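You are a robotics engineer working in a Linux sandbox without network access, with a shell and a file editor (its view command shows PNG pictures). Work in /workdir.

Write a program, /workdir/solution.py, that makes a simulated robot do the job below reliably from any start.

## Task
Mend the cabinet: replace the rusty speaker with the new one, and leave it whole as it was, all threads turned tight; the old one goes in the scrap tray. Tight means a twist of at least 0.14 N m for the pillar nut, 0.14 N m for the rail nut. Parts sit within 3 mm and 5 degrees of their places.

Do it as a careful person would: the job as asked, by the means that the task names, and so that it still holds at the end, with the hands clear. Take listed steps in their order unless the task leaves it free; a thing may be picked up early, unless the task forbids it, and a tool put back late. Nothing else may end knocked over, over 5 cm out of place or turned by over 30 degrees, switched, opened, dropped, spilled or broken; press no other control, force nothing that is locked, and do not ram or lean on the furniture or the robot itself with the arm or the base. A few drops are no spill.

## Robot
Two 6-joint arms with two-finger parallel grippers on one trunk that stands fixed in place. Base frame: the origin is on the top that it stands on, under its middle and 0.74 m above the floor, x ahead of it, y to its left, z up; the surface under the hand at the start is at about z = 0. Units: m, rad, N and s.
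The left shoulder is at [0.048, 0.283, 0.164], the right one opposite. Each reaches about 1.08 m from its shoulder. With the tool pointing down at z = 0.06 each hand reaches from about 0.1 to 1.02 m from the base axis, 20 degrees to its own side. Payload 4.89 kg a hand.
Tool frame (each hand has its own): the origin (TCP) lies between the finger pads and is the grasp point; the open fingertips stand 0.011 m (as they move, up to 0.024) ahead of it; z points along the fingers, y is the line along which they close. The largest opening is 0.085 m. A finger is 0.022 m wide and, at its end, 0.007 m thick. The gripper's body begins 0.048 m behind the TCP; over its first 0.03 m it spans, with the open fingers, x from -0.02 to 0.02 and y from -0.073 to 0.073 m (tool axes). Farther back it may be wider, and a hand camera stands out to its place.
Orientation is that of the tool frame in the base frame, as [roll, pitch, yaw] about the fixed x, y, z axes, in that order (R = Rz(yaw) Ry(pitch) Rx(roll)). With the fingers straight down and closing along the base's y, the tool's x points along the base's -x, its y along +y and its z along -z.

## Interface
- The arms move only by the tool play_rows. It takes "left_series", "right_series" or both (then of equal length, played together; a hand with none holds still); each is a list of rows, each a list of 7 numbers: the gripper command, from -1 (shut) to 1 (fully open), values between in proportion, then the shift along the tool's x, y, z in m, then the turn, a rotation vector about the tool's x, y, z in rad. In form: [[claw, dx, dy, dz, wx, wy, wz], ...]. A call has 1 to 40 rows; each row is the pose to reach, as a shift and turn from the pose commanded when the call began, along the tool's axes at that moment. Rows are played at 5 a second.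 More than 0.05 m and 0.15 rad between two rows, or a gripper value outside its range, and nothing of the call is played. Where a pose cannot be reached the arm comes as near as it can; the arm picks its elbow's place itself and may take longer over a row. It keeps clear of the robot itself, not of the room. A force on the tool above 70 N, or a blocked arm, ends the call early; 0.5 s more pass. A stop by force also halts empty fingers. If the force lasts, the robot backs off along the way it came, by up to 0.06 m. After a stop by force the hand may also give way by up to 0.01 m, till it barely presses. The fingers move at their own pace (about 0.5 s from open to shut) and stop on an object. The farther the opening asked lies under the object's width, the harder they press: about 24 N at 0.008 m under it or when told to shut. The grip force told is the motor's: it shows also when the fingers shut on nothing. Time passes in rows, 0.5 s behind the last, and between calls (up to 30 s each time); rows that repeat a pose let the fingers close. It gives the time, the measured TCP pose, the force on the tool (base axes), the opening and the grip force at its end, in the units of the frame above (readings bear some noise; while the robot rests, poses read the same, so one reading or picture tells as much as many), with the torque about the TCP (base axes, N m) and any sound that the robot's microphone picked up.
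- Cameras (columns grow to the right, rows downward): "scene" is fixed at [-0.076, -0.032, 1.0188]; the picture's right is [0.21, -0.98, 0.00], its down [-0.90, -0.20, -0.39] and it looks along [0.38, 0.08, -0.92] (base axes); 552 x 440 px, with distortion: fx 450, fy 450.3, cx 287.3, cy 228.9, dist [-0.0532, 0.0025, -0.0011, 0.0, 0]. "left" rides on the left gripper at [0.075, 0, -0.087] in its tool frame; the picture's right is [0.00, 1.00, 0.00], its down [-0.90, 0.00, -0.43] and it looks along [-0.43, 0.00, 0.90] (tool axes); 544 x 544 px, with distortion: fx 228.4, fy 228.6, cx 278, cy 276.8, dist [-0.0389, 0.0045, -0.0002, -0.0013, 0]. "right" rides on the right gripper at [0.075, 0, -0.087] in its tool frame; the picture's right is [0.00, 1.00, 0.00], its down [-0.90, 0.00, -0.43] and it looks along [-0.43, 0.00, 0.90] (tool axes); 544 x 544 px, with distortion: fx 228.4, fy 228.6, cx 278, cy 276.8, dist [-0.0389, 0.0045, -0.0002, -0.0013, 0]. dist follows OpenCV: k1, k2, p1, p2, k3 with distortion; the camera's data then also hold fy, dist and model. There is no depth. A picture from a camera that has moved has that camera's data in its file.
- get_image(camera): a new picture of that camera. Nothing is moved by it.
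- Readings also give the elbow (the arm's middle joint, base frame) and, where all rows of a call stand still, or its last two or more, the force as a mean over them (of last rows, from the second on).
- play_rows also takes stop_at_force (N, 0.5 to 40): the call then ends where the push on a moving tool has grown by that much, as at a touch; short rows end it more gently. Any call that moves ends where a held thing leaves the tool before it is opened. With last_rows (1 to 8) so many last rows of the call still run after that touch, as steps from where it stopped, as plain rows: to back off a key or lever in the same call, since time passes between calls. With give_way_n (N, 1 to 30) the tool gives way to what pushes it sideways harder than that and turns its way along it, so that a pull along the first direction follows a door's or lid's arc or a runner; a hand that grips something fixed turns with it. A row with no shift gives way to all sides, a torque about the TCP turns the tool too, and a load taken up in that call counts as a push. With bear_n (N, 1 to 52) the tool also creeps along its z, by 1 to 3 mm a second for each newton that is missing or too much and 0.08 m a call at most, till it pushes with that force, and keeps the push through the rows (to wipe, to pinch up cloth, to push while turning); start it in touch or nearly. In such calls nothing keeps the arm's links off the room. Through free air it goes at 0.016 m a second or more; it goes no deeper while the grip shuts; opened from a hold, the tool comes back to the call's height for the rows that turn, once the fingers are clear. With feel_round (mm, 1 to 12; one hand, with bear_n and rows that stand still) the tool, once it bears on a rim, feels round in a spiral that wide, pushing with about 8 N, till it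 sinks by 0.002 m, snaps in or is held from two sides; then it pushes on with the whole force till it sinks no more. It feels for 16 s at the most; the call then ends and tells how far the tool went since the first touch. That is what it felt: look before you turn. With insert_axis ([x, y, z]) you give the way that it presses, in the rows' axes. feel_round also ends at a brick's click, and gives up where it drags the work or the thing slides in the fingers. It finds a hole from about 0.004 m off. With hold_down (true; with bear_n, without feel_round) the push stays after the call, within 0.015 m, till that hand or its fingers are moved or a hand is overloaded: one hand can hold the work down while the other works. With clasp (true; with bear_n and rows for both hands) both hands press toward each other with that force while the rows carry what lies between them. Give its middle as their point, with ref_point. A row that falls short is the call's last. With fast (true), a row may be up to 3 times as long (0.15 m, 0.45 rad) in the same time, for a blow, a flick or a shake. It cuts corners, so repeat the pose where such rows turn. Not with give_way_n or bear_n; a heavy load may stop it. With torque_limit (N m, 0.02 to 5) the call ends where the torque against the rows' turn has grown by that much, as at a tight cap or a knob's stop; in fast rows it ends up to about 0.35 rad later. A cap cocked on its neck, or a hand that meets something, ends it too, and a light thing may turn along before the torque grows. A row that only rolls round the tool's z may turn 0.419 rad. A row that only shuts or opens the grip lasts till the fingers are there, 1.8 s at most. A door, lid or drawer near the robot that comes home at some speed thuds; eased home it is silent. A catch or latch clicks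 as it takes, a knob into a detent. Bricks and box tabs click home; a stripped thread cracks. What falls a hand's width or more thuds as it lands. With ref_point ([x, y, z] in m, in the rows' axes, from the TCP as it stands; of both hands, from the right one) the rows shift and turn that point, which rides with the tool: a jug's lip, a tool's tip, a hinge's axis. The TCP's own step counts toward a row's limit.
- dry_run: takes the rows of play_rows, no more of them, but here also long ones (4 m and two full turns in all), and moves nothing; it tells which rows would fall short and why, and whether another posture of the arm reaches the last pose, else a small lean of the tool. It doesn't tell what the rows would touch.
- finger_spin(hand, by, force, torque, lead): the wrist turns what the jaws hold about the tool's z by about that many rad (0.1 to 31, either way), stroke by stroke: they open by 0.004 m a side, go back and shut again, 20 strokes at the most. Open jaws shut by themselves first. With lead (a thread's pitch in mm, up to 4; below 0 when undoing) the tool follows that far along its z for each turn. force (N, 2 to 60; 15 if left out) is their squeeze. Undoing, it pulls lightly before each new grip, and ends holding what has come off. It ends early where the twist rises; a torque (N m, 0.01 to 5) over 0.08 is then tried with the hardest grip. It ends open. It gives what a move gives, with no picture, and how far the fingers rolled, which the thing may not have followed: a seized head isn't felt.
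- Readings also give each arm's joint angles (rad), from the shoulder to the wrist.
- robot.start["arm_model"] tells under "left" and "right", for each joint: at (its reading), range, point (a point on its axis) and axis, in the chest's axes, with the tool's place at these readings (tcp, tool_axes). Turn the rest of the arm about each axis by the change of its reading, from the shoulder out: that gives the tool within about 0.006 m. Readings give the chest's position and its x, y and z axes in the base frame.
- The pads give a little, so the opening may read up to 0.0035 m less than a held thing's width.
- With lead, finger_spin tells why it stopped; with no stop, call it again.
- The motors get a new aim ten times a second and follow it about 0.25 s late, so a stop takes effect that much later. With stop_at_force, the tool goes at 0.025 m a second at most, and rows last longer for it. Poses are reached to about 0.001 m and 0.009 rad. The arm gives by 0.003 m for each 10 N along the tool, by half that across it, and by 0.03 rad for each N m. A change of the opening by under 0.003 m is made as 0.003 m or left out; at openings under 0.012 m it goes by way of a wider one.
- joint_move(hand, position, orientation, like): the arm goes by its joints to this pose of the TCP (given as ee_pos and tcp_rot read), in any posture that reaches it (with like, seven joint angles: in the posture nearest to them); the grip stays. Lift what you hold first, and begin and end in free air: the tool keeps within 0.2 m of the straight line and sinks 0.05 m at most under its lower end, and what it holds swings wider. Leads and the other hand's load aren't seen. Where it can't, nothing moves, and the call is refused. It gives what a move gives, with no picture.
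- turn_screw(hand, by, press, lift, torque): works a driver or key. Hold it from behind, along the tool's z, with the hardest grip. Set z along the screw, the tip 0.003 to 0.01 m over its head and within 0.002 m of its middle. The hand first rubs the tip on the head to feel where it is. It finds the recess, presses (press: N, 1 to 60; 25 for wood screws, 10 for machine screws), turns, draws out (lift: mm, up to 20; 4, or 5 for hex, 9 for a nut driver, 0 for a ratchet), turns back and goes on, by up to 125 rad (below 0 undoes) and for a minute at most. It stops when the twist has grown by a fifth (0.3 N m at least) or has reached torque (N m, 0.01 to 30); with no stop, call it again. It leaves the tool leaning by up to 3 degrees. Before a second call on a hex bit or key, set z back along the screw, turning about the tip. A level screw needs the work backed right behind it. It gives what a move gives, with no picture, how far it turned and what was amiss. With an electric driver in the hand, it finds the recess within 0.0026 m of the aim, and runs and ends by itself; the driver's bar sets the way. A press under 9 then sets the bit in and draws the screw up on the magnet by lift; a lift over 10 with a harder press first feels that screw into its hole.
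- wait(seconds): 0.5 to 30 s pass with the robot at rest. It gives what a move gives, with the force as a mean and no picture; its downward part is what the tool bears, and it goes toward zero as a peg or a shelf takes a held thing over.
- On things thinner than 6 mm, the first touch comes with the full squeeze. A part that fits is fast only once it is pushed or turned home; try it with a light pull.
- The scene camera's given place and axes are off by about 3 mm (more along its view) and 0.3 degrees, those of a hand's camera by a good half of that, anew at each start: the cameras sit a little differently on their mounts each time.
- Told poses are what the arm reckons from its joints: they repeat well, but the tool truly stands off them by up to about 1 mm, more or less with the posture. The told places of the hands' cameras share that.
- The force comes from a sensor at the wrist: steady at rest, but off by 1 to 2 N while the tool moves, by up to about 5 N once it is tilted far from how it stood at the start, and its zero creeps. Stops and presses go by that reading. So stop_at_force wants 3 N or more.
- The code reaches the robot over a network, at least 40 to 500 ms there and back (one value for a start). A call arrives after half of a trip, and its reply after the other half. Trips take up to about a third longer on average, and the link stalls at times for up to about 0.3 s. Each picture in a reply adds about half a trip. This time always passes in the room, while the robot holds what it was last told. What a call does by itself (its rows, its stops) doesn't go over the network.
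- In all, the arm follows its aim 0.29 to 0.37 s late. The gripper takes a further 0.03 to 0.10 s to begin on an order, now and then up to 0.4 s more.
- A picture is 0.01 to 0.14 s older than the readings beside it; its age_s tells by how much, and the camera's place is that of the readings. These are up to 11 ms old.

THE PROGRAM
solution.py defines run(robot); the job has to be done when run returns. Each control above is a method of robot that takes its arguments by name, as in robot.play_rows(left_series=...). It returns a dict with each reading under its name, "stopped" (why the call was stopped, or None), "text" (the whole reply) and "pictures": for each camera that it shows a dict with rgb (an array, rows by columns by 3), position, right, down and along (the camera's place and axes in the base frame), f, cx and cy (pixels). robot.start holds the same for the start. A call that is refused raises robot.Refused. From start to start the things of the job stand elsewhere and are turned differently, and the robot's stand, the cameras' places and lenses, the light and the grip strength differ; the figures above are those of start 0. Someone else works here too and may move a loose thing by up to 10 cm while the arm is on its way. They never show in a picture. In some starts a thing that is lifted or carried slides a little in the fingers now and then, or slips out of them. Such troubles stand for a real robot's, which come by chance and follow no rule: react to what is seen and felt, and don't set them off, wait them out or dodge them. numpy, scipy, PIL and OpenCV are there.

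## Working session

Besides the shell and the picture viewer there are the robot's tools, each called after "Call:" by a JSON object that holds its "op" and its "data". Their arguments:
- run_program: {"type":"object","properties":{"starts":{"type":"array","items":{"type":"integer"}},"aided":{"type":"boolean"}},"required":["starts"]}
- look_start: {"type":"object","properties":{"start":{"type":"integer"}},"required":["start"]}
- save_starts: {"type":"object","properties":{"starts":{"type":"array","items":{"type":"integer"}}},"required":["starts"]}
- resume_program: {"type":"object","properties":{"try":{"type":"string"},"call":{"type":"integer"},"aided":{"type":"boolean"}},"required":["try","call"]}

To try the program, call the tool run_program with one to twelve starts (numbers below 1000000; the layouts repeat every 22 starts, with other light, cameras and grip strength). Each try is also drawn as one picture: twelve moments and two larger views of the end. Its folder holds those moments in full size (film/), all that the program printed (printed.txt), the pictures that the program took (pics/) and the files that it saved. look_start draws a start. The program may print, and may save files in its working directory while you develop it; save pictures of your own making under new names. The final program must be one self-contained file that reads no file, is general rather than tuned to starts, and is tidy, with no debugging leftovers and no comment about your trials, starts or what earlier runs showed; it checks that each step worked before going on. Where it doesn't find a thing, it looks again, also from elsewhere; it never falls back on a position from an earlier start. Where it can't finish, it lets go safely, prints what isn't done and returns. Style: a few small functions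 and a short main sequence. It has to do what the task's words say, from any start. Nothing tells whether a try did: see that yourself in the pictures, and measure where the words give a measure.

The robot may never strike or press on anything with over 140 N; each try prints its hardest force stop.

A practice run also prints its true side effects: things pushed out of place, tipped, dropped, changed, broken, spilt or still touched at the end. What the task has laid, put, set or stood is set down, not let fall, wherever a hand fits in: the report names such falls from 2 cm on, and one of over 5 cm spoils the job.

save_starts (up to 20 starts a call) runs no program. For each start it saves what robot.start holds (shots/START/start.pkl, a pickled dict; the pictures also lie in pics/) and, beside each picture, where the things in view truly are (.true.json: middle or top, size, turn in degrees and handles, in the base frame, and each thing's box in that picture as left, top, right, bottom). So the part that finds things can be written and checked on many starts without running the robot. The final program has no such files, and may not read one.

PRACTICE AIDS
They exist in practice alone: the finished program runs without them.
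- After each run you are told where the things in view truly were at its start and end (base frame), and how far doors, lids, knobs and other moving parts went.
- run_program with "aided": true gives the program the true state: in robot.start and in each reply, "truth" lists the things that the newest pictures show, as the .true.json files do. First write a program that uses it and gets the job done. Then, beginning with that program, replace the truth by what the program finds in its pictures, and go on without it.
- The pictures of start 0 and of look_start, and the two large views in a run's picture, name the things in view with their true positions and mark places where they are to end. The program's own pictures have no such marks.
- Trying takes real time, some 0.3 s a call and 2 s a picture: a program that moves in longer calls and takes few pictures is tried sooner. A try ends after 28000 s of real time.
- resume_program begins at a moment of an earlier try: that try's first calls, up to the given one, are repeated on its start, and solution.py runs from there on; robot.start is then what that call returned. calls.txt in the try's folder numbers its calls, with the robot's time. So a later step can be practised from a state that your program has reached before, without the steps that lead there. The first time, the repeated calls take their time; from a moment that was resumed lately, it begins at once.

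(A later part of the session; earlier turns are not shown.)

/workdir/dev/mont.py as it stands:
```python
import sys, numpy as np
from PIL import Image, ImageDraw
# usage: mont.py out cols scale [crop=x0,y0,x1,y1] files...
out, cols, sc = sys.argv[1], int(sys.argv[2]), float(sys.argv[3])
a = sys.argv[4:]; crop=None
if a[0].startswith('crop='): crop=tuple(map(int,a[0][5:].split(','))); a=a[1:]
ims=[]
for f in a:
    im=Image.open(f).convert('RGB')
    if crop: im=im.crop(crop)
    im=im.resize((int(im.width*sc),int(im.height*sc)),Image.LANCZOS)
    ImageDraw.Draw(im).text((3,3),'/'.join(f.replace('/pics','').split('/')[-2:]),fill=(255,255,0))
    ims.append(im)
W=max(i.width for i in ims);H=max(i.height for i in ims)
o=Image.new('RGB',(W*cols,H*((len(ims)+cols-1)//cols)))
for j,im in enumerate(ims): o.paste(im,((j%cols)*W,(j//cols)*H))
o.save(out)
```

```bash
cd /workdir && grep "tighten" runs/015_start66/log.txt | cut -c1-150; f=$(ls runs/015_start66/pics/*_right.png | tail -3); python3 dev/mont.py tmp/a.png 3 1.1 $f
```

```text
43 tighten.grip.play t710 [224.2,-89.1,84.2] q-4.11 F [-1.0,0.4,1.5] T [-0.03,-0.15,0.01] w32.4 g0   
44 tighten.roll.play t712 [224.1,-89.1,84.1] q-2.54 F [-0.3,0.3,1.4] T [-0.04,-0.05,0.0] w32.4 g0   
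45 tighten.grip.play t714 [223.8,-89.1,84.1] q-2.54 F [-1.6,0.5,2.2] T [-0.07,-0.07,-0.03] w22.0 g20   
46 fasten.tighten.play t715 [224.1,-88.9,84.1] q-2.63 F [-4.3,1.5,2.4] T [-0.11,-0.19,0.16] w22.0 g20   
47 fasten.tighten.play t716 [224.1,-88.9,84.1] q-2.73 F [-1.0,0.4,1.8] T [-0.16,-0.19,0.22] w22.0 g20   
48 fasten.tighten.play t717 [224.1,-88.9,84.1] q-2.83 F [-0.5,0.0,1.2] T [-0.06,-0.13,0.2] w22.4 g20   
49 fasten.tighten.play t719 [224.1,-89.0,84.1] q-2.93 F [-0.3,0.3,1.3] T [-0.04,-0.02,0.21] w22.8 g20   
50 fasten.tighten.play t720 [224.1,-89.0,84.0] q-3.03 F [-0.8,0.2,1.8] T [0.03,-0.11,0.15] w23.2 g20   
51 fasten.tighten.play t721 [224.0,-89.0,83.9] q-3.13 F [-1.3,0.6,1.4] T [-0.09,-0.16,0.13] w23.6 g20   
52 fasten.tighten.play t722 [224.0,-89.0,83.9] q-3.23 F [-0.9,-0.0,1.5] T [0.06,-0.09,0.05] w23.6 g20   
53 fasten.tighten.play t724 [224.0,-89.0,83.9] q-3.33 F [-0.3,0.0,1.5] T [0.01,-0.01,0.05] w23.6 g20   
54 fasten.tighten.play t725 [224.0,-89.1,83.8] q-3.43 F [-0.9,0.4,1.6] T [-0.13,-0.1,0.01] w23.2 g20   
55 fasten.tighten.play t726 [224.0,-89.1,83.8] q-3.54 F [-0.5,0.4,1.4] T [-0.04,-0.09,-0.08] w22.4 g20   
56 fasten.tighten.play t728 [223.9,-89.0,83.8] q-3.63 F [-1.4,0.3,1.6] T [0.04,-0.21,0.21] w22.0 g20   
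57 fasten.tighten.play t729 [224.3,-89.3,83.7] q-3.73 F [0.3,-1.0,1.4] T [-0.1,-0.14,0.18] w22.8 g20   
58 fasten.tighten.play t730 [224.1,-89.2,83.7] q-3.83 F [-0.9,0.1,1.5] T [0.07,-0.12,0.14] w23.2 g20   
59 fasten.tighten.play t732 [224.0,-89.2,83.8] q-3.93 F [-0.8,0.5,1.2] T [0.05,-0.21,0.07] w23.6 g20   
60 fasten.tighten.play t734 [224.0,-89.2,84.0] q-4.03 F [-0.6,0.1,1.5] T [0.04,-0.1,0.13] w23.6 g20   
61 tighten.grip.play t736 [224.0,-89.2,84.0] q-4.04 F [-0.5,-0.2,1.2] T [0.0,-0.11,0.0] w32.8 g0   
```

View /workdir/tmp/a.png

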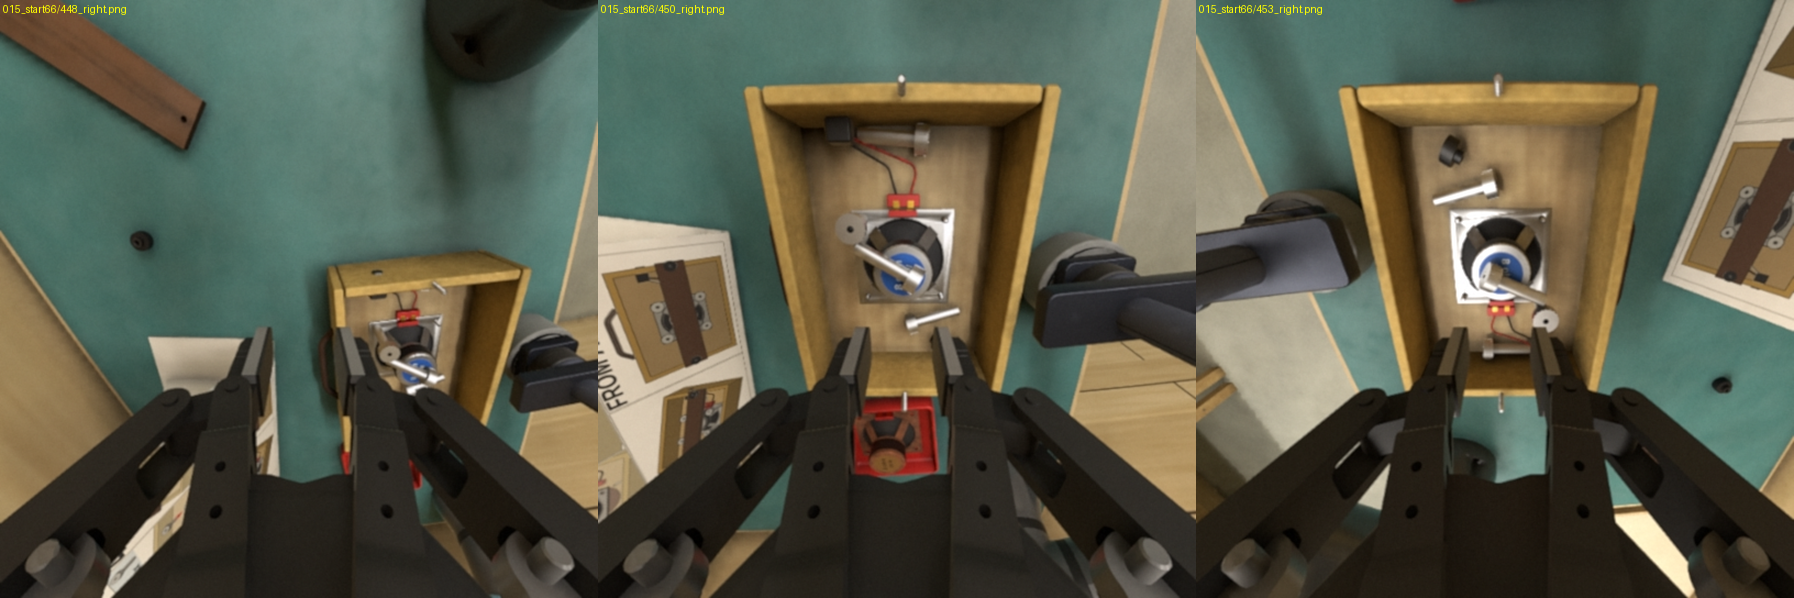

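```bash
cd /workdir && cat dev/sol.py dev/dbg.py > solution.py
```

```text
(no output)
```

Call:
{"op": "run_program", "data": {"starts": [30,40,46,50,70,71,72,73,74,75,76,77], "aided": true}}

```text
start 30: the program ran to its end; ended at 1314 s after 650 calls; force stops 0; side effects: none; picture: runs/016_start30/film.png
truly, at the start (base frame, m): practice cabinet middle [0.192, -0.064, 0.054], turned -87.0 degrees; new speaker middle [0.06, 0.161, 0.026], turned -79.0 degrees; back rail middle [0.18, -0.065, 0.09], turned -87.0 degrees; pillar nut middle [0.136, -0.025, 0.05], turned -87.0 degrees; pillar nut middle [0.22, -0.021, 0.05], turned -87.0 degrees; pillar nut middle [0.14, -0.108, 0.05], turned -87.0 degrees; pillar nut middle [0.224, -0.105, 0.05], turned -87.0 degrees; rail nut middle [0.174, 0.064, 0.104], turned -87.0 degrees; rail nut middle [0.186, -0.193, 0.104], turned -87.0 degrees; rusty speaker middle [0.18, -0.065, 0.042], turned -87.0 degrees; scrap tray top [0.243, 0.25, 0.004], turned -90.0 degrees; leaflet middle [0.461, -0.054, 0.133], turned -89.0 degrees
truly, at the end (base frame, m): practice cabinet middle [0.19, -0.066, 0.054], turned -88.0 degrees; new speaker middle [0.177, -0.067, 0.042], turned -87.0 degrees; back rail middle [0.177, -0.067, 0.09], turned -88.0 degrees; pillar nut middle [0.133, -0.027, 0.05], turned -98.0 degrees; pillar nut middle [0.217, -0.023, 0.05], turned -73.0 degrees; pillar nut middle [0.137, -0.111, 0.05], turned -90.0 degrees; pillar nut middle [0.221, -0.107, 0.05], turned -76.0 degrees; rail nut middle [0.172, 0.062, 0.104], turned -86.0 degrees; rail nut middle [0.182, -0.196, 0.104], turned -52.0 degrees; rusty speaker middle [0.242, 0.25, 0.03], turned -90.0 degrees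; scrap tray top [0.243, 0.25, 0.004], turned -90.0 degrees; scrap tray middle [0.243, 0.25, 0.014], turned -90.0 degrees; leaflet middle [0.461, -0.054, 0.133], turned -89.0 degrees
the rusty speaker slipped out of the fingers
the new speaker slipped out of the fingers
the fingers missed the rail nut
The speaker is replaced and all nuts are tight.

start 40: the program ran to its end; ended at 315 s after 145 calls; force stops 0; side effects: none; picture: runs/016_start40/film.png
truly, at the start (base frame, m): practice cabinet middle [0.204, -0.012, 0.054], turned -92.0 degrees; new speaker middle [0.072, 0.261, 0.026], turned -92.0 degrees; back rail middle [0.191, -0.012, 0.09], turned -92.0 degrees; pillar nut middle [0.151, 0.032, 0.05], turned -92.0 degrees; pillar nut middle [0.235, 0.029, 0.05], turned -92.0 degrees; pillar nut middle [0.148, -0.052, 0.05], turned -92.0 degrees; pillar nut middle [0.231, -0.055, 0.05], turned -92.0 degrees; rail nut middle [0.196, 0.117, 0.104], turned -92.0 degrees; rail nut middle [0.186, -0.14, 0.104], turned -92.0 degrees; rusty speaker middle [0.191, -0.012, 0.042], turned -92.0 degrees; scrap tray top [0.243, 0.25, 0.004], turned -90.0 degrees; leaflet middle [0.539, -0.083, 0.133], turned -87.0 degrees
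truly, at the end (base frame, m): practice cabinet middle [0.203, -0.012, 0.054], turned -92.0 degrees; new speaker middle [0.072, 0.261, 0.026], turned -92.0 degrees; back rail middle [0.203, -0.014, 0.105], turned -92.0 degrees; pillar nut middle [0.15, 0.032, 0.05], turned -92.0 degrees; pillar nut middle [0.234, 0.029, 0.05], turned -92.0 degrees; pillar nut middle [0.147, -0.052, 0.05], turned -92.0 degrees; pillar nut middle [0.231, -0.055, 0.05], turned -92.0 degrees; rail nut middle [0.308, -0.305, 0.009], turned -64.0 degrees; rail nut middle [0.301, -0.259, 0.009], turned -33.0 degrees; rusty speaker middle [0.191, -0.012, 0.042], turned -92.0 degrees; scrap tray top [0.243, 0.25, 0.004], turned -90.0 degrees; scrap tray middle [0.243, 0.25, 0.014], turned -90.0 degrees
the rail slipped out of the fingers
the rail isn't in its place
Stopped: the rail isn't found. Not done: remove rail, remove pillar nut, remove pillar nut, remove pillar nut, remove pillar nut, discard rusty speaker, install new speaker, install pillar nut, install pillar nut, install pillar nut, install pillar nut, install rail, install rail nut, install rail nut

start 46: the program ran to its end; ended at 1427 s after 613 calls; force stops 0; side effects: none; picture: runs/016_start46/film.png
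truly, at the start (base frame, m): practice cabinet middle [0.198, -0.034, 0.054], turned -88.0 degrees; new speaker middle [0.05, 0.221, 0.026], turned -101.0 degrees; back rail middle [0.185, -0.034, 0.09], turned -88.0 degrees; pillar nut middle [0.142, 0.006, 0.05], turned -88.0 degrees; pillar nut middle [0.226, 0.009, 0.05], turned -88.0 degrees; pillar nut middle [0.145, -0.078, 0.05], turned -88.0 degrees; pillar nut middle [0.229, -0.075, 0.05], turned -88.0 degrees; rail nut middle [0.18, 0.095, 0.104], turned -88.0 degrees; rail nut middle [0.191, -0.163, 0.104], turned -88.0 degrees; rusty speaker middle [0.185, -0.034, 0.042], turned -88.0 degrees; scrap tray top [0.243, 0.25, 0.004], turned -90.0 degrees; leaflet middle [0.519, 0.016, 0.133], turned -76.0 degrees; scrap tray middle [0.243, 0.25, 0.014], turned -90.0 degrees
truly, at the end (base frame, m): practice cabinet middle [0.195, -0.037, 0.054], turned -88.0 degrees; new speaker middle [0.183, -0.038, 0.042], turned -88.0 degrees; back rail middle [0.183, -0.038, 0.09], turned -88.0 degrees; pillar nut middle [0.139, 0.003, 0.05], turned -89.0 degrees; pillar nut middle [0.223, 0.006, 0.05], turned -96.0 degrees; pillar nut middle [0.142, -0.081, 0.05], turned -75.0 degrees; pillar nut middle [0.226, -0.078, 0.05], turned -68.0 degrees; rail nut middle [0.178, 0.092, 0.104], turned -100.0 degrees; rail nut middle [0.187, -0.166, 0.104], turned -47.0 degrees; rusty speaker middle [0.242, 0.247, 0.03], turned -90.0 degrees; scrap tray top [0.243, 0.25, 0.004], turned -90.0 degrees; scrap tray middle [0.243, 0.25, 0.014], turned -90.0 degrees; leaflet middle [0.519, 0.016, 0.133], turned -76.0 degrees
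the rusty speaker slipped out of the fingers
the rusty speaker slipped out of the fingers
The speaker is replaced and all nuts are tight.

start 50: the program ran to its end; ended at 1290 s after 603 calls; force stops 0; side effects: none; picture: runs/016_start50/film.png
truly, at the start (base frame, m): practice cabinet middle [0.226, -0.001, 0.054], turned -88.0 degrees; new speaker middle [0.024, 0.232, 0.026], turned -77.0 degrees; back rail middle [0.214, -0.001, 0.09], turned -88.0 degrees; pillar nut middle [0.17, 0.039, 0.05], turned -88.0 degrees; pillar nut middle [0.254, 0.042, 0.05], turned -88.0 degrees; pillar nut middle [0.174, -0.045, 0.05], turned -88.0 degrees; pillar nut middle [0.258, -0.042, 0.05], turned -88.0 degrees; rail nut middle [0.208, 0.127, 0.104], turned -88.0 degrees; rail nut middle [0.219, -0.13, 0.104], turned -88.0 degrees; rusty speaker middle [0.214, -0.001, 0.042], turned -88.0 degrees; scrap tray top [0.243, 0.25, 0.004], turned -90.0 degrees; leaflet middle [0.496, -0.061, 0.133], turned -82.0 degrees; scrap tray middle [0.243, 0.25, 0.014], turned -90.0 degrees
truly, at the end (base frame, m): practice cabinet middle [0.225, -0.003, 0.054], turned -88.0 degrees; new speaker middle [0.213, -0.004, 0.042], turned -88.0 degrees; back rail middle [0.213, -0.005, 0.09], turned -88.0 degrees; pillar nut middle [0.169, 0.037, 0.05], turned -87.0 degrees; pillar nut middle [0.253, 0.04, 0.05], turned -91.0 degrees; pillar nut middle [0.172, -0.047, 0.05], turned -78.0 degrees; pillar nut middle [0.256, -0.044, 0.05], turned -45.0 degrees; rail nut middle [0.208, 0.125, 0.104], turned -95.0 degrees; rail nut middle [0.217, -0.133, 0.104], turned -64.0 degrees; rusty speaker middle [0.243, 0.248, 0.03], turned -90.0 degrees;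 scrap tray top [0.243, 0.25, 0.004], turned -90.0 degrees; scrap tray middle [0.243, 0.25, 0.014], turned -90.0 degrees; leaflet middle [0.496, -0.061, 0.133], turned -82.0 degrees
The speaker is replaced and all nuts are tight.

start 70: the program ran to its end; ended at 1401 s after 634 calls; force stops 0; side effects: none; picture: runs/016_start70/film.png
truly, at the start (base frame, m): practice cabinet middle [0.227, -0.027, 0.054], turned -91.0 degrees; new speaker middle [0.05, 0.222, 0.026], turned -77.0 degrees; back rail middle [0.214, -0.027, 0.09], turned -91.0 degrees; pillar nut middle [0.173, 0.016, 0.05], turned -91.0 degrees; pillar nut middle [0.257, 0.014, 0.05], turned -91.0 degrees; pillar nut middle [0.171, -0.068, 0.05], turned -91.0 degrees; pillar nut middle [0.255, -0.069, 0.05], turned -91.0 degrees; rail nut middle [0.216, 0.102, 0.104], turned -91.0 degrees; rail nut middle [0.211, -0.156, 0.104], turned -91.0 degrees; rusty speaker middle [0.214, -0.027, 0.042], turned -91.0 degrees; scrap tray top [0.243, 0.25, 0.004], turned -90.0 degrees; leaflet middle [0.468, 0.008, 0.133], turned -91.0 degrees; scrap tray middle [0.243, 0.25, 0.014], turned -90.0 degrees
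truly, at the end (base frame, m): practice cabinet middle [0.223, -0.034, 0.054], turned -93.0 degrees; new speaker middle [0.21, -0.032, 0.042], turned -93.0 degrees; back rail middle [0.21, -0.033, 0.09], turned -93.0 degrees; pillar nut middle [0.17, 0.011, 0.05], turned -79.0 degrees; pillar nut middle [0.254, 0.007, 0.05], turned -99.0 degrees; pillar nut middle [0.166, -0.073, 0.05], turned -82.0 degrees; pillar nut middle [0.25, -0.077, 0.05], turned 50.0 degrees; rail nut middle [0.217, 0.096, 0.104], turned -102.0 degrees; rail nut middle [0.203, -0.162, 0.104], turned -54.0 degrees; rusty speaker middle [0.244, 0.248, 0.03], turned -90.0 degrees; scrap tray middle [0.243, 0.25, 0.014], turned -90.0 degrees; leaflet middle [0.468, 0.008, 0.133], turned -91.0 degrees
the pillar nut doesn't come free
The speaker is replaced and all nuts are tight.

start 71: the program ran to its end; ended at 1512 s after 613 calls; force stops 0; side effects: none; picture: runs/016_start71/film.png
truly, at the start (base frame, m): practice cabinet middle [0.209, -0.035, 0.054], turned -93.0 degrees; new speaker middle [0.058, 0.183, 0.026], turned -101.0 degrees; back rail middle [0.196, -0.034, 0.09], turned -93.0 degrees; pillar nut middle [0.156, 0.01, 0.05], turned -93.0 degrees; pillar nut middle [0.24, 0.006, 0.05], turned -93.0 degrees; pillar nut middle [0.152, -0.074, 0.05], turned -93.0 degrees; pillar nut middle [0.236, -0.078, 0.05], turned -93.0 degrees; rail nut middle [0.203, 0.095, 0.104], turned -93.0 degrees; rail nut middle [0.19, -0.163, 0.104], turned -93.0 degrees; rusty speaker middle [0.196, -0.034, 0.042], turned -93.0 degrees; scrap tray top [0.243, 0.25, 0.004], turned -90.0 degrees; leaflet middle [0.497, -0.09, 0.133], turned -101.0 degrees
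truly, at the end (base frame, m): practice cabinet middle [0.206, -0.038, 0.054], turned -93.0 degrees; new speaker middle [0.194, -0.037, 0.042], turned -93.0 degrees; back rail middle [0.194, -0.037, 0.09], turned -93.0 degrees; pillar nut middle [0.154, 0.007, 0.05], turned -77.0 degrees; pillar nut middle [0.238, 0.002, 0.05], turned -76.0 degrees; pillar nut middle [0.15, -0.077, 0.05], turned -77.0 degrees; pillar nut middle [0.233, -0.081, 0.05], turned -71.0 degrees; rail nut middle [0.201, 0.092, 0.104], turned -77.0 degrees; rail nut middle [0.187, -0.166, 0.104], turned -96.0 degrees; rusty speaker middle [0.243, 0.249, 0.03], turned -90.0 degrees; scrap tray top [0.243, 0.25, 0.004], turned -90.0 degrees; scrap tray middle [0.243, 0.25, 0.014], turned -90.0 degrees; leaflet middle [0.497, -0.09, 0.133], turned -101.0 degrees
The speaker is replaced and all nuts are tight.

start 72: the program ran to its end; ended at 1340 s after 625 calls; force stops 0; side effects: none; picture: runs/016_start72/film.png
truly, at the start (base frame, m): practice cabinet middle [0.226, -0.001, 0.054], turned -88.0 degrees; back rail middle [0.214, -0.001, 0.09], turned -88.0 degrees; pillar nut middle [0.17, 0.039, 0.05], turned -88.0 degrees; pillar nut middle [0.254, 0.042, 0.05], turned -88.0 degrees; pillar nut middle [0.174, -0.045, 0.05], turned -88.0 degrees; pillar nut middle [0.258, -0.042, 0.05], turned -88.0 degrees; rail nut middle [0.208, 0.127, 0.104], turned -88.0 degrees; rail nut middle [0.219, -0.13, 0.104], turned -88.0 degrees; rusty speaker middle [0.214, -0.001, 0.042], turned -88.0 degrees; leaflet middle [0.496, -0.061, 0.133], turned -82.0 degrees
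truly, at the end (base frame, m): practice cabinet middle [0.223, -0.003, 0.054], turned -88.0 degrees; new speaker middle [0.211, -0.002, 0.042], turned -88.0 degrees; back rail middle [0.211, -0.003, 0.09], turned -88.0 degrees; pillar nut middle [0.167, 0.038, 0.05], turned -90.0 degrees; pillar nut middle [0.251, 0.04, 0.05], turned -78.0 degrees; pillar nut middle [0.17, -0.046, 0.05], turned -69.0 degrees; pillar nut middle [0.254, -0.044, 0.05], turned -68.0 degrees; rail nut middle [0.207, 0.126, 0.104], turned -94.0 degrees; rail nut middle [0.215, -0.132, 0.104], turned -47.0 degrees; rusty speaker middle [0.243, 0.25, 0.03], turned -90.0 degrees; scrap tray middle [0.243, 0.25, 0.014], turned -90.0 degrees; leaflet middle [0.496, -0.061, 0.133], turned -82.0 degrees
the rail slipped out of the fingers
the rusty speaker slipped out of the fingers
The speaker is replaced and all nuts are tight.

start 73: the program ran to its end; ended at 1410 s after 629 calls; force stops 0; side effects: none; picture: runs/016_start73/film.png
truly, at the start (base frame, m): practice cabinet middle [0.213, -0.043, 0.054], turned -85.0 degrees; new speaker middle [0.071, 0.224, 0.026], turned -101.0 degrees; back rail middle [0.201, -0.044, 0.09], turned -85.0 degrees; pillar nut middle [0.156, -0.006, 0.05], turned -85.0 degrees; pillar nut middle [0.239, 0.001, 0.05], turned -85.0 degrees; pillar nut middle [0.162, -0.089, 0.05], turned -85.0 degrees; pillar nut middle [0.246, -0.083, 0.05], turned -85.0 degrees; rail nut middle [0.19, 0.084, 0.104], turned -85.0 degrees; rail nut middle [0.211, -0.173, 0.104], turned -85.0 degrees; rusty speaker middle [0.201, -0.044, 0.042], turned -85.0 degrees; scrap tray top [0.243, 0.25, 0.004], turned -90.0 degrees; leaflet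 middle [0.512, -0.081, 0.133], turned -84.0 degrees
truly, at the end (base frame, m): practice cabinet middle [0.211, -0.046, 0.054], turned -86.0 degrees; new speaker middle [0.199, -0.047, 0.042], turned -86.0 degrees; back rail middle [0.199, -0.047, 0.09], turned -86.0 degrees; pillar nut middle [0.154, -0.008, 0.05], turned -67.0 degrees; pillar nut middle [0.237, -0.002, 0.05], turned -64.0 degrees; pillar nut middle [0.16, -0.092, 0.05], turned -47.0 degrees; pillar nut middle [0.244, -0.085, 0.05], turned -63.0 degrees; rail nut middle [0.189, 0.082, 0.104], turned -100.0 degrees; rail nut middle [0.209, -0.175, 0.104], turned -54.0 degrees; rusty speaker middle [0.243, 0.248, 0.03], turned -90.0 degrees; scrap tray middle [0.243, 0.25, 0.014], turned -90.0 degrees; leaflet middle [0.512, -0.081, 0.133], turned -84.0 degrees
The speaker is replaced and all nuts are tight.

start 74: the program ran to its end; ended at 1401 s after 614 calls; force stops 0; side effects: none; picture: runs/016_start74/film.png
truly, at the start (base frame, m): practice cabinet middle [0.192, -0.064, 0.054], turned -87.0 degrees; new speaker middle [0.061, 0.161, 0.026], turned -79.0 degrees; back rail middle [0.18, -0.065, 0.09], turned -87.0 degrees; pillar nut middle [0.136, -0.025, 0.05], turned -87.0 degrees; pillar nut middle [0.22, -0.021, 0.05], turned -87.0 degrees; pillar nut middle [0.14, -0.109, 0.05], turned -87.0 degrees; pillar nut middle [0.224, -0.105, 0.05], turned -87.0 degrees; rail nut middle [0.174, 0.064, 0.104], turned -87.0 degrees; rail nut middle [0.186, -0.194, 0.104], turned -87.0 degrees; rusty speaker middle [0.18, -0.065, 0.042], turned -87.0 degrees; scrap tray top [0.243, 0.25, 0.004], turned -90.0 degrees; leaflet middle [0.461, -0.054, 0.133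], turned -89.0 degrees
truly, at the end (base frame, m): practice cabinet middle [0.19, -0.067, 0.054], turned -88.0 degrees; new speaker middle [0.178, -0.067, 0.042], turned -88.0 degrees; back rail middle [0.178, -0.068, 0.09], turned -88.0 degrees; pillar nut middle [0.134, -0.027, 0.05], turned -72.0 degrees; pillar nut middle [0.218, -0.024, 0.05], turned -72.0 degrees; pillar nut middle [0.137, -0.111, 0.05], turned -75.0 degrees; pillar nut middle [0.221, -0.108, 0.05], turned -51.0 degrees; rail nut middle [0.173, 0.062, 0.104], turned -77.0 degrees; rail nut middle [0.182, -0.196, 0.104], turned -60.0 degrees; rusty speaker middle [0.243, 0.249, 0.03], turned -90.0 degrees; scrap tray middle [0.243, 0.25, 0.014], turned -90.0 degrees; leaflet middle [0.461, -0.054, 0.133], turned -89.0 degrees
The speaker is replaced and all nuts are tight.

start 75: the program ran to its end; ended at 1383 s after 607 calls; force stops 0; side effects: none; picture: runs/016_start75/film.png
truly, at the start (base frame, m): practice cabinet middle [0.207, -0.024, 0.054], turned -79.0 degrees; new speaker middle [0.034, 0.246, 0.026], turned -77.0 degrees; back rail middle [0.195, -0.026, 0.09], turned -79.0 degrees; pillar nut middle [0.146, 0.007, 0.05], turned -79.0 degrees; pillar nut middle [0.228, 0.023, 0.05], turned -79.0 degrees; pillar nut middle [0.162, -0.076, 0.05], turned -79.0 degrees; pillar nut middle [0.244, -0.059, 0.05], turned -79.0 degrees; rail nut middle [0.17, 0.1, 0.104], turned -79.0 degrees; rail nut middle [0.22, -0.153, 0.104], turned -79.0 degrees; rusty speaker middle [0.195, -0.026, 0.042], turned -79.0 degrees; scrap tray top [0.243, 0.25, 0.004], turned -90.0 degrees; leaflet middle [0.536, -0.149, 0.133], turned -86.0 degrees; scrap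 tray middle [0.243, 0.25, 0.014], turned -90.0 degrees
truly, at the end (base frame, m): practice cabinet middle [0.205, -0.027, 0.054], turned -79.0 degrees; new speaker middle [0.192, -0.03, 0.042], turned -79.0 degrees; back rail middle [0.193, -0.03, 0.09], turned -79.0 degrees; pillar nut middle [0.144, 0.004, 0.05], turned -61.0 degrees; pillar nut middle [0.227, 0.02, 0.05], turned -63.0 degrees; pillar nut middle [0.16, -0.078, 0.05], turned -64.0 degrees; pillar nut middle [0.242, -0.063, 0.05], turned -36.0 degrees; rail nut middle [0.169, 0.098, 0.104], turned -76.0 degrees; rail nut middle [0.217, -0.156, 0.104], turned -47.0 degrees; rusty speaker middle [0.243, 0.249, 0.03], turned -90.0 degrees; scrap tray middle [0.243, 0.25, 0.014], turned -90.0 degrees
The speaker is replaced and all nuts are tight.

start 76: the program ran to its end; ended at 1277 s after 610 calls; force stops 0; side effects: none; picture: runs/016_start76/film.png
truly, at the start (base frame, m): practice cabinet middle [0.235, -0.028, 0.054], turned -109.0 degrees; new speaker middle [0.067, 0.231, 0.026], turned -72.0 degrees; back rail middle [0.223, -0.024, 0.09], turned -109.0 degrees; pillar nut middle [0.197, 0.029, 0.05], turned -109.0 degrees; pillar nut middle [0.277, 0.002, 0.05], turned -109.0 degrees; pillar nut middle [0.17, -0.05, 0.05], turned -109.0 degrees; pillar nut middle [0.249, -0.078, 0.05], turned -109.0 degrees; rail nut middle [0.266, 0.098, 0.104], turned -109.0 degrees; rail nut middle [0.181, -0.146, 0.104], turned -109.0 degrees; rusty speaker middle [0.223, -0.024, 0.042], turned -109.0 degrees; scrap tray top [0.243, 0.25, 0.004], turned -90.0 degrees; leaflet middle [0.515, 0.032, 0.133], turned -89.0 degrees; scrap tray middle [0.243, 0.25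, 0.014], turned -90.0 degrees
truly, at the end (base frame, m): practice cabinet middle [0.233, -0.03, 0.054], turned -109.0 degrees; new speaker middle [0.221, -0.026, 0.042], turned -109.0 degrees; back rail middle [0.222, -0.026, 0.09], turned -109.0 degrees; pillar nut middle [0.196, 0.027, 0.05], turned -112.0 degrees; pillar nut middle [0.275, 0.0, 0.05], turned -108.0 degrees; pillar nut middle [0.168, -0.052, 0.05], turned -130.0 degrees; pillar nut middle [0.247, -0.08, 0.05], turned -90.0 degrees; rail nut middle [0.264, 0.096, 0.104], turned -112.0 degrees; rail nut middle [0.179, -0.148, 0.104], turned -90.0 degrees; rusty speaker middle [0.244, 0.25, 0.03], turned -90.0 degrees; scrap tray middle [0.243, 0.25, 0.014], turned -90.0 degrees; leaflet middle [0.515, 0.032, 0.133], turned -89.0 degrees
The speaker is replaced and all nuts are tight.

start 77: the program ran to its end; ended at 1408 s after 603 calls; force stops 0; side effects: none; picture: runs/016_start77/film.png
truly, at the start (base frame, m): practice cabinet middle [0.207, -0.043, 0.054], turned -101.0 degrees; new speaker middle [0.06, 0.194, 0.026], turned -69.0 degrees; back rail middle [0.195, -0.041, 0.09], turned -101.0 degrees; pillar nut middle [0.161, 0.008, 0.05], turned -101.0 degrees; pillar nut middle [0.244, -0.008, 0.05], turned -101.0 degrees; pillar nut middle [0.145, -0.074, 0.05], turned -101.0 degrees; pillar nut middle [0.228, -0.09, 0.05], turned -101.0 degrees; rail nut middle [0.219, 0.086, 0.104], turned -101.0 degrees; rail nut middle [0.17, -0.168, 0.104], turned -101.0 degrees; rusty speaker middle [0.195, -0.041, 0.042], turned -101.0 degrees; scrap tray top [0.243, 0.25, 0.004], turned -90.0 degrees; leaflet middle [0.504, -0.068, 0.133], turned -92.0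 degrees
truly, at the end (base frame, m): practice cabinet middle [0.205, -0.048, 0.054], turned -101.0 degrees; new speaker middle [0.192, -0.045, 0.042], turned -101.0 degrees; back rail middle [0.192, -0.045, 0.09], turned -101.0 degrees; pillar nut middle [0.159, 0.004, 0.05], turned -98.0 degrees; pillar nut middle [0.241, -0.012, 0.05], turned -79.0 degrees; pillar nut middle [0.143, -0.079, 0.05], turned -103.0 degrees; pillar nut middle [0.225, -0.095, 0.05], turned -80.0 degrees; rail nut middle [0.216, 0.081, 0.104], turned -101.0 degrees; rusty speaker middle [0.244, 0.249, 0.03], turned -90.0 degrees; scrap tray top [0.243, 0.25, 0.004], turned -90.0 degrees; scrap tray middle [0.243, 0.25, 0.014], turned -90.0 degrees; leaflet middle [0.504, -0.068, 0.133], turned -92.0 degrees
The speaker is replaced and all nuts are tight.
```

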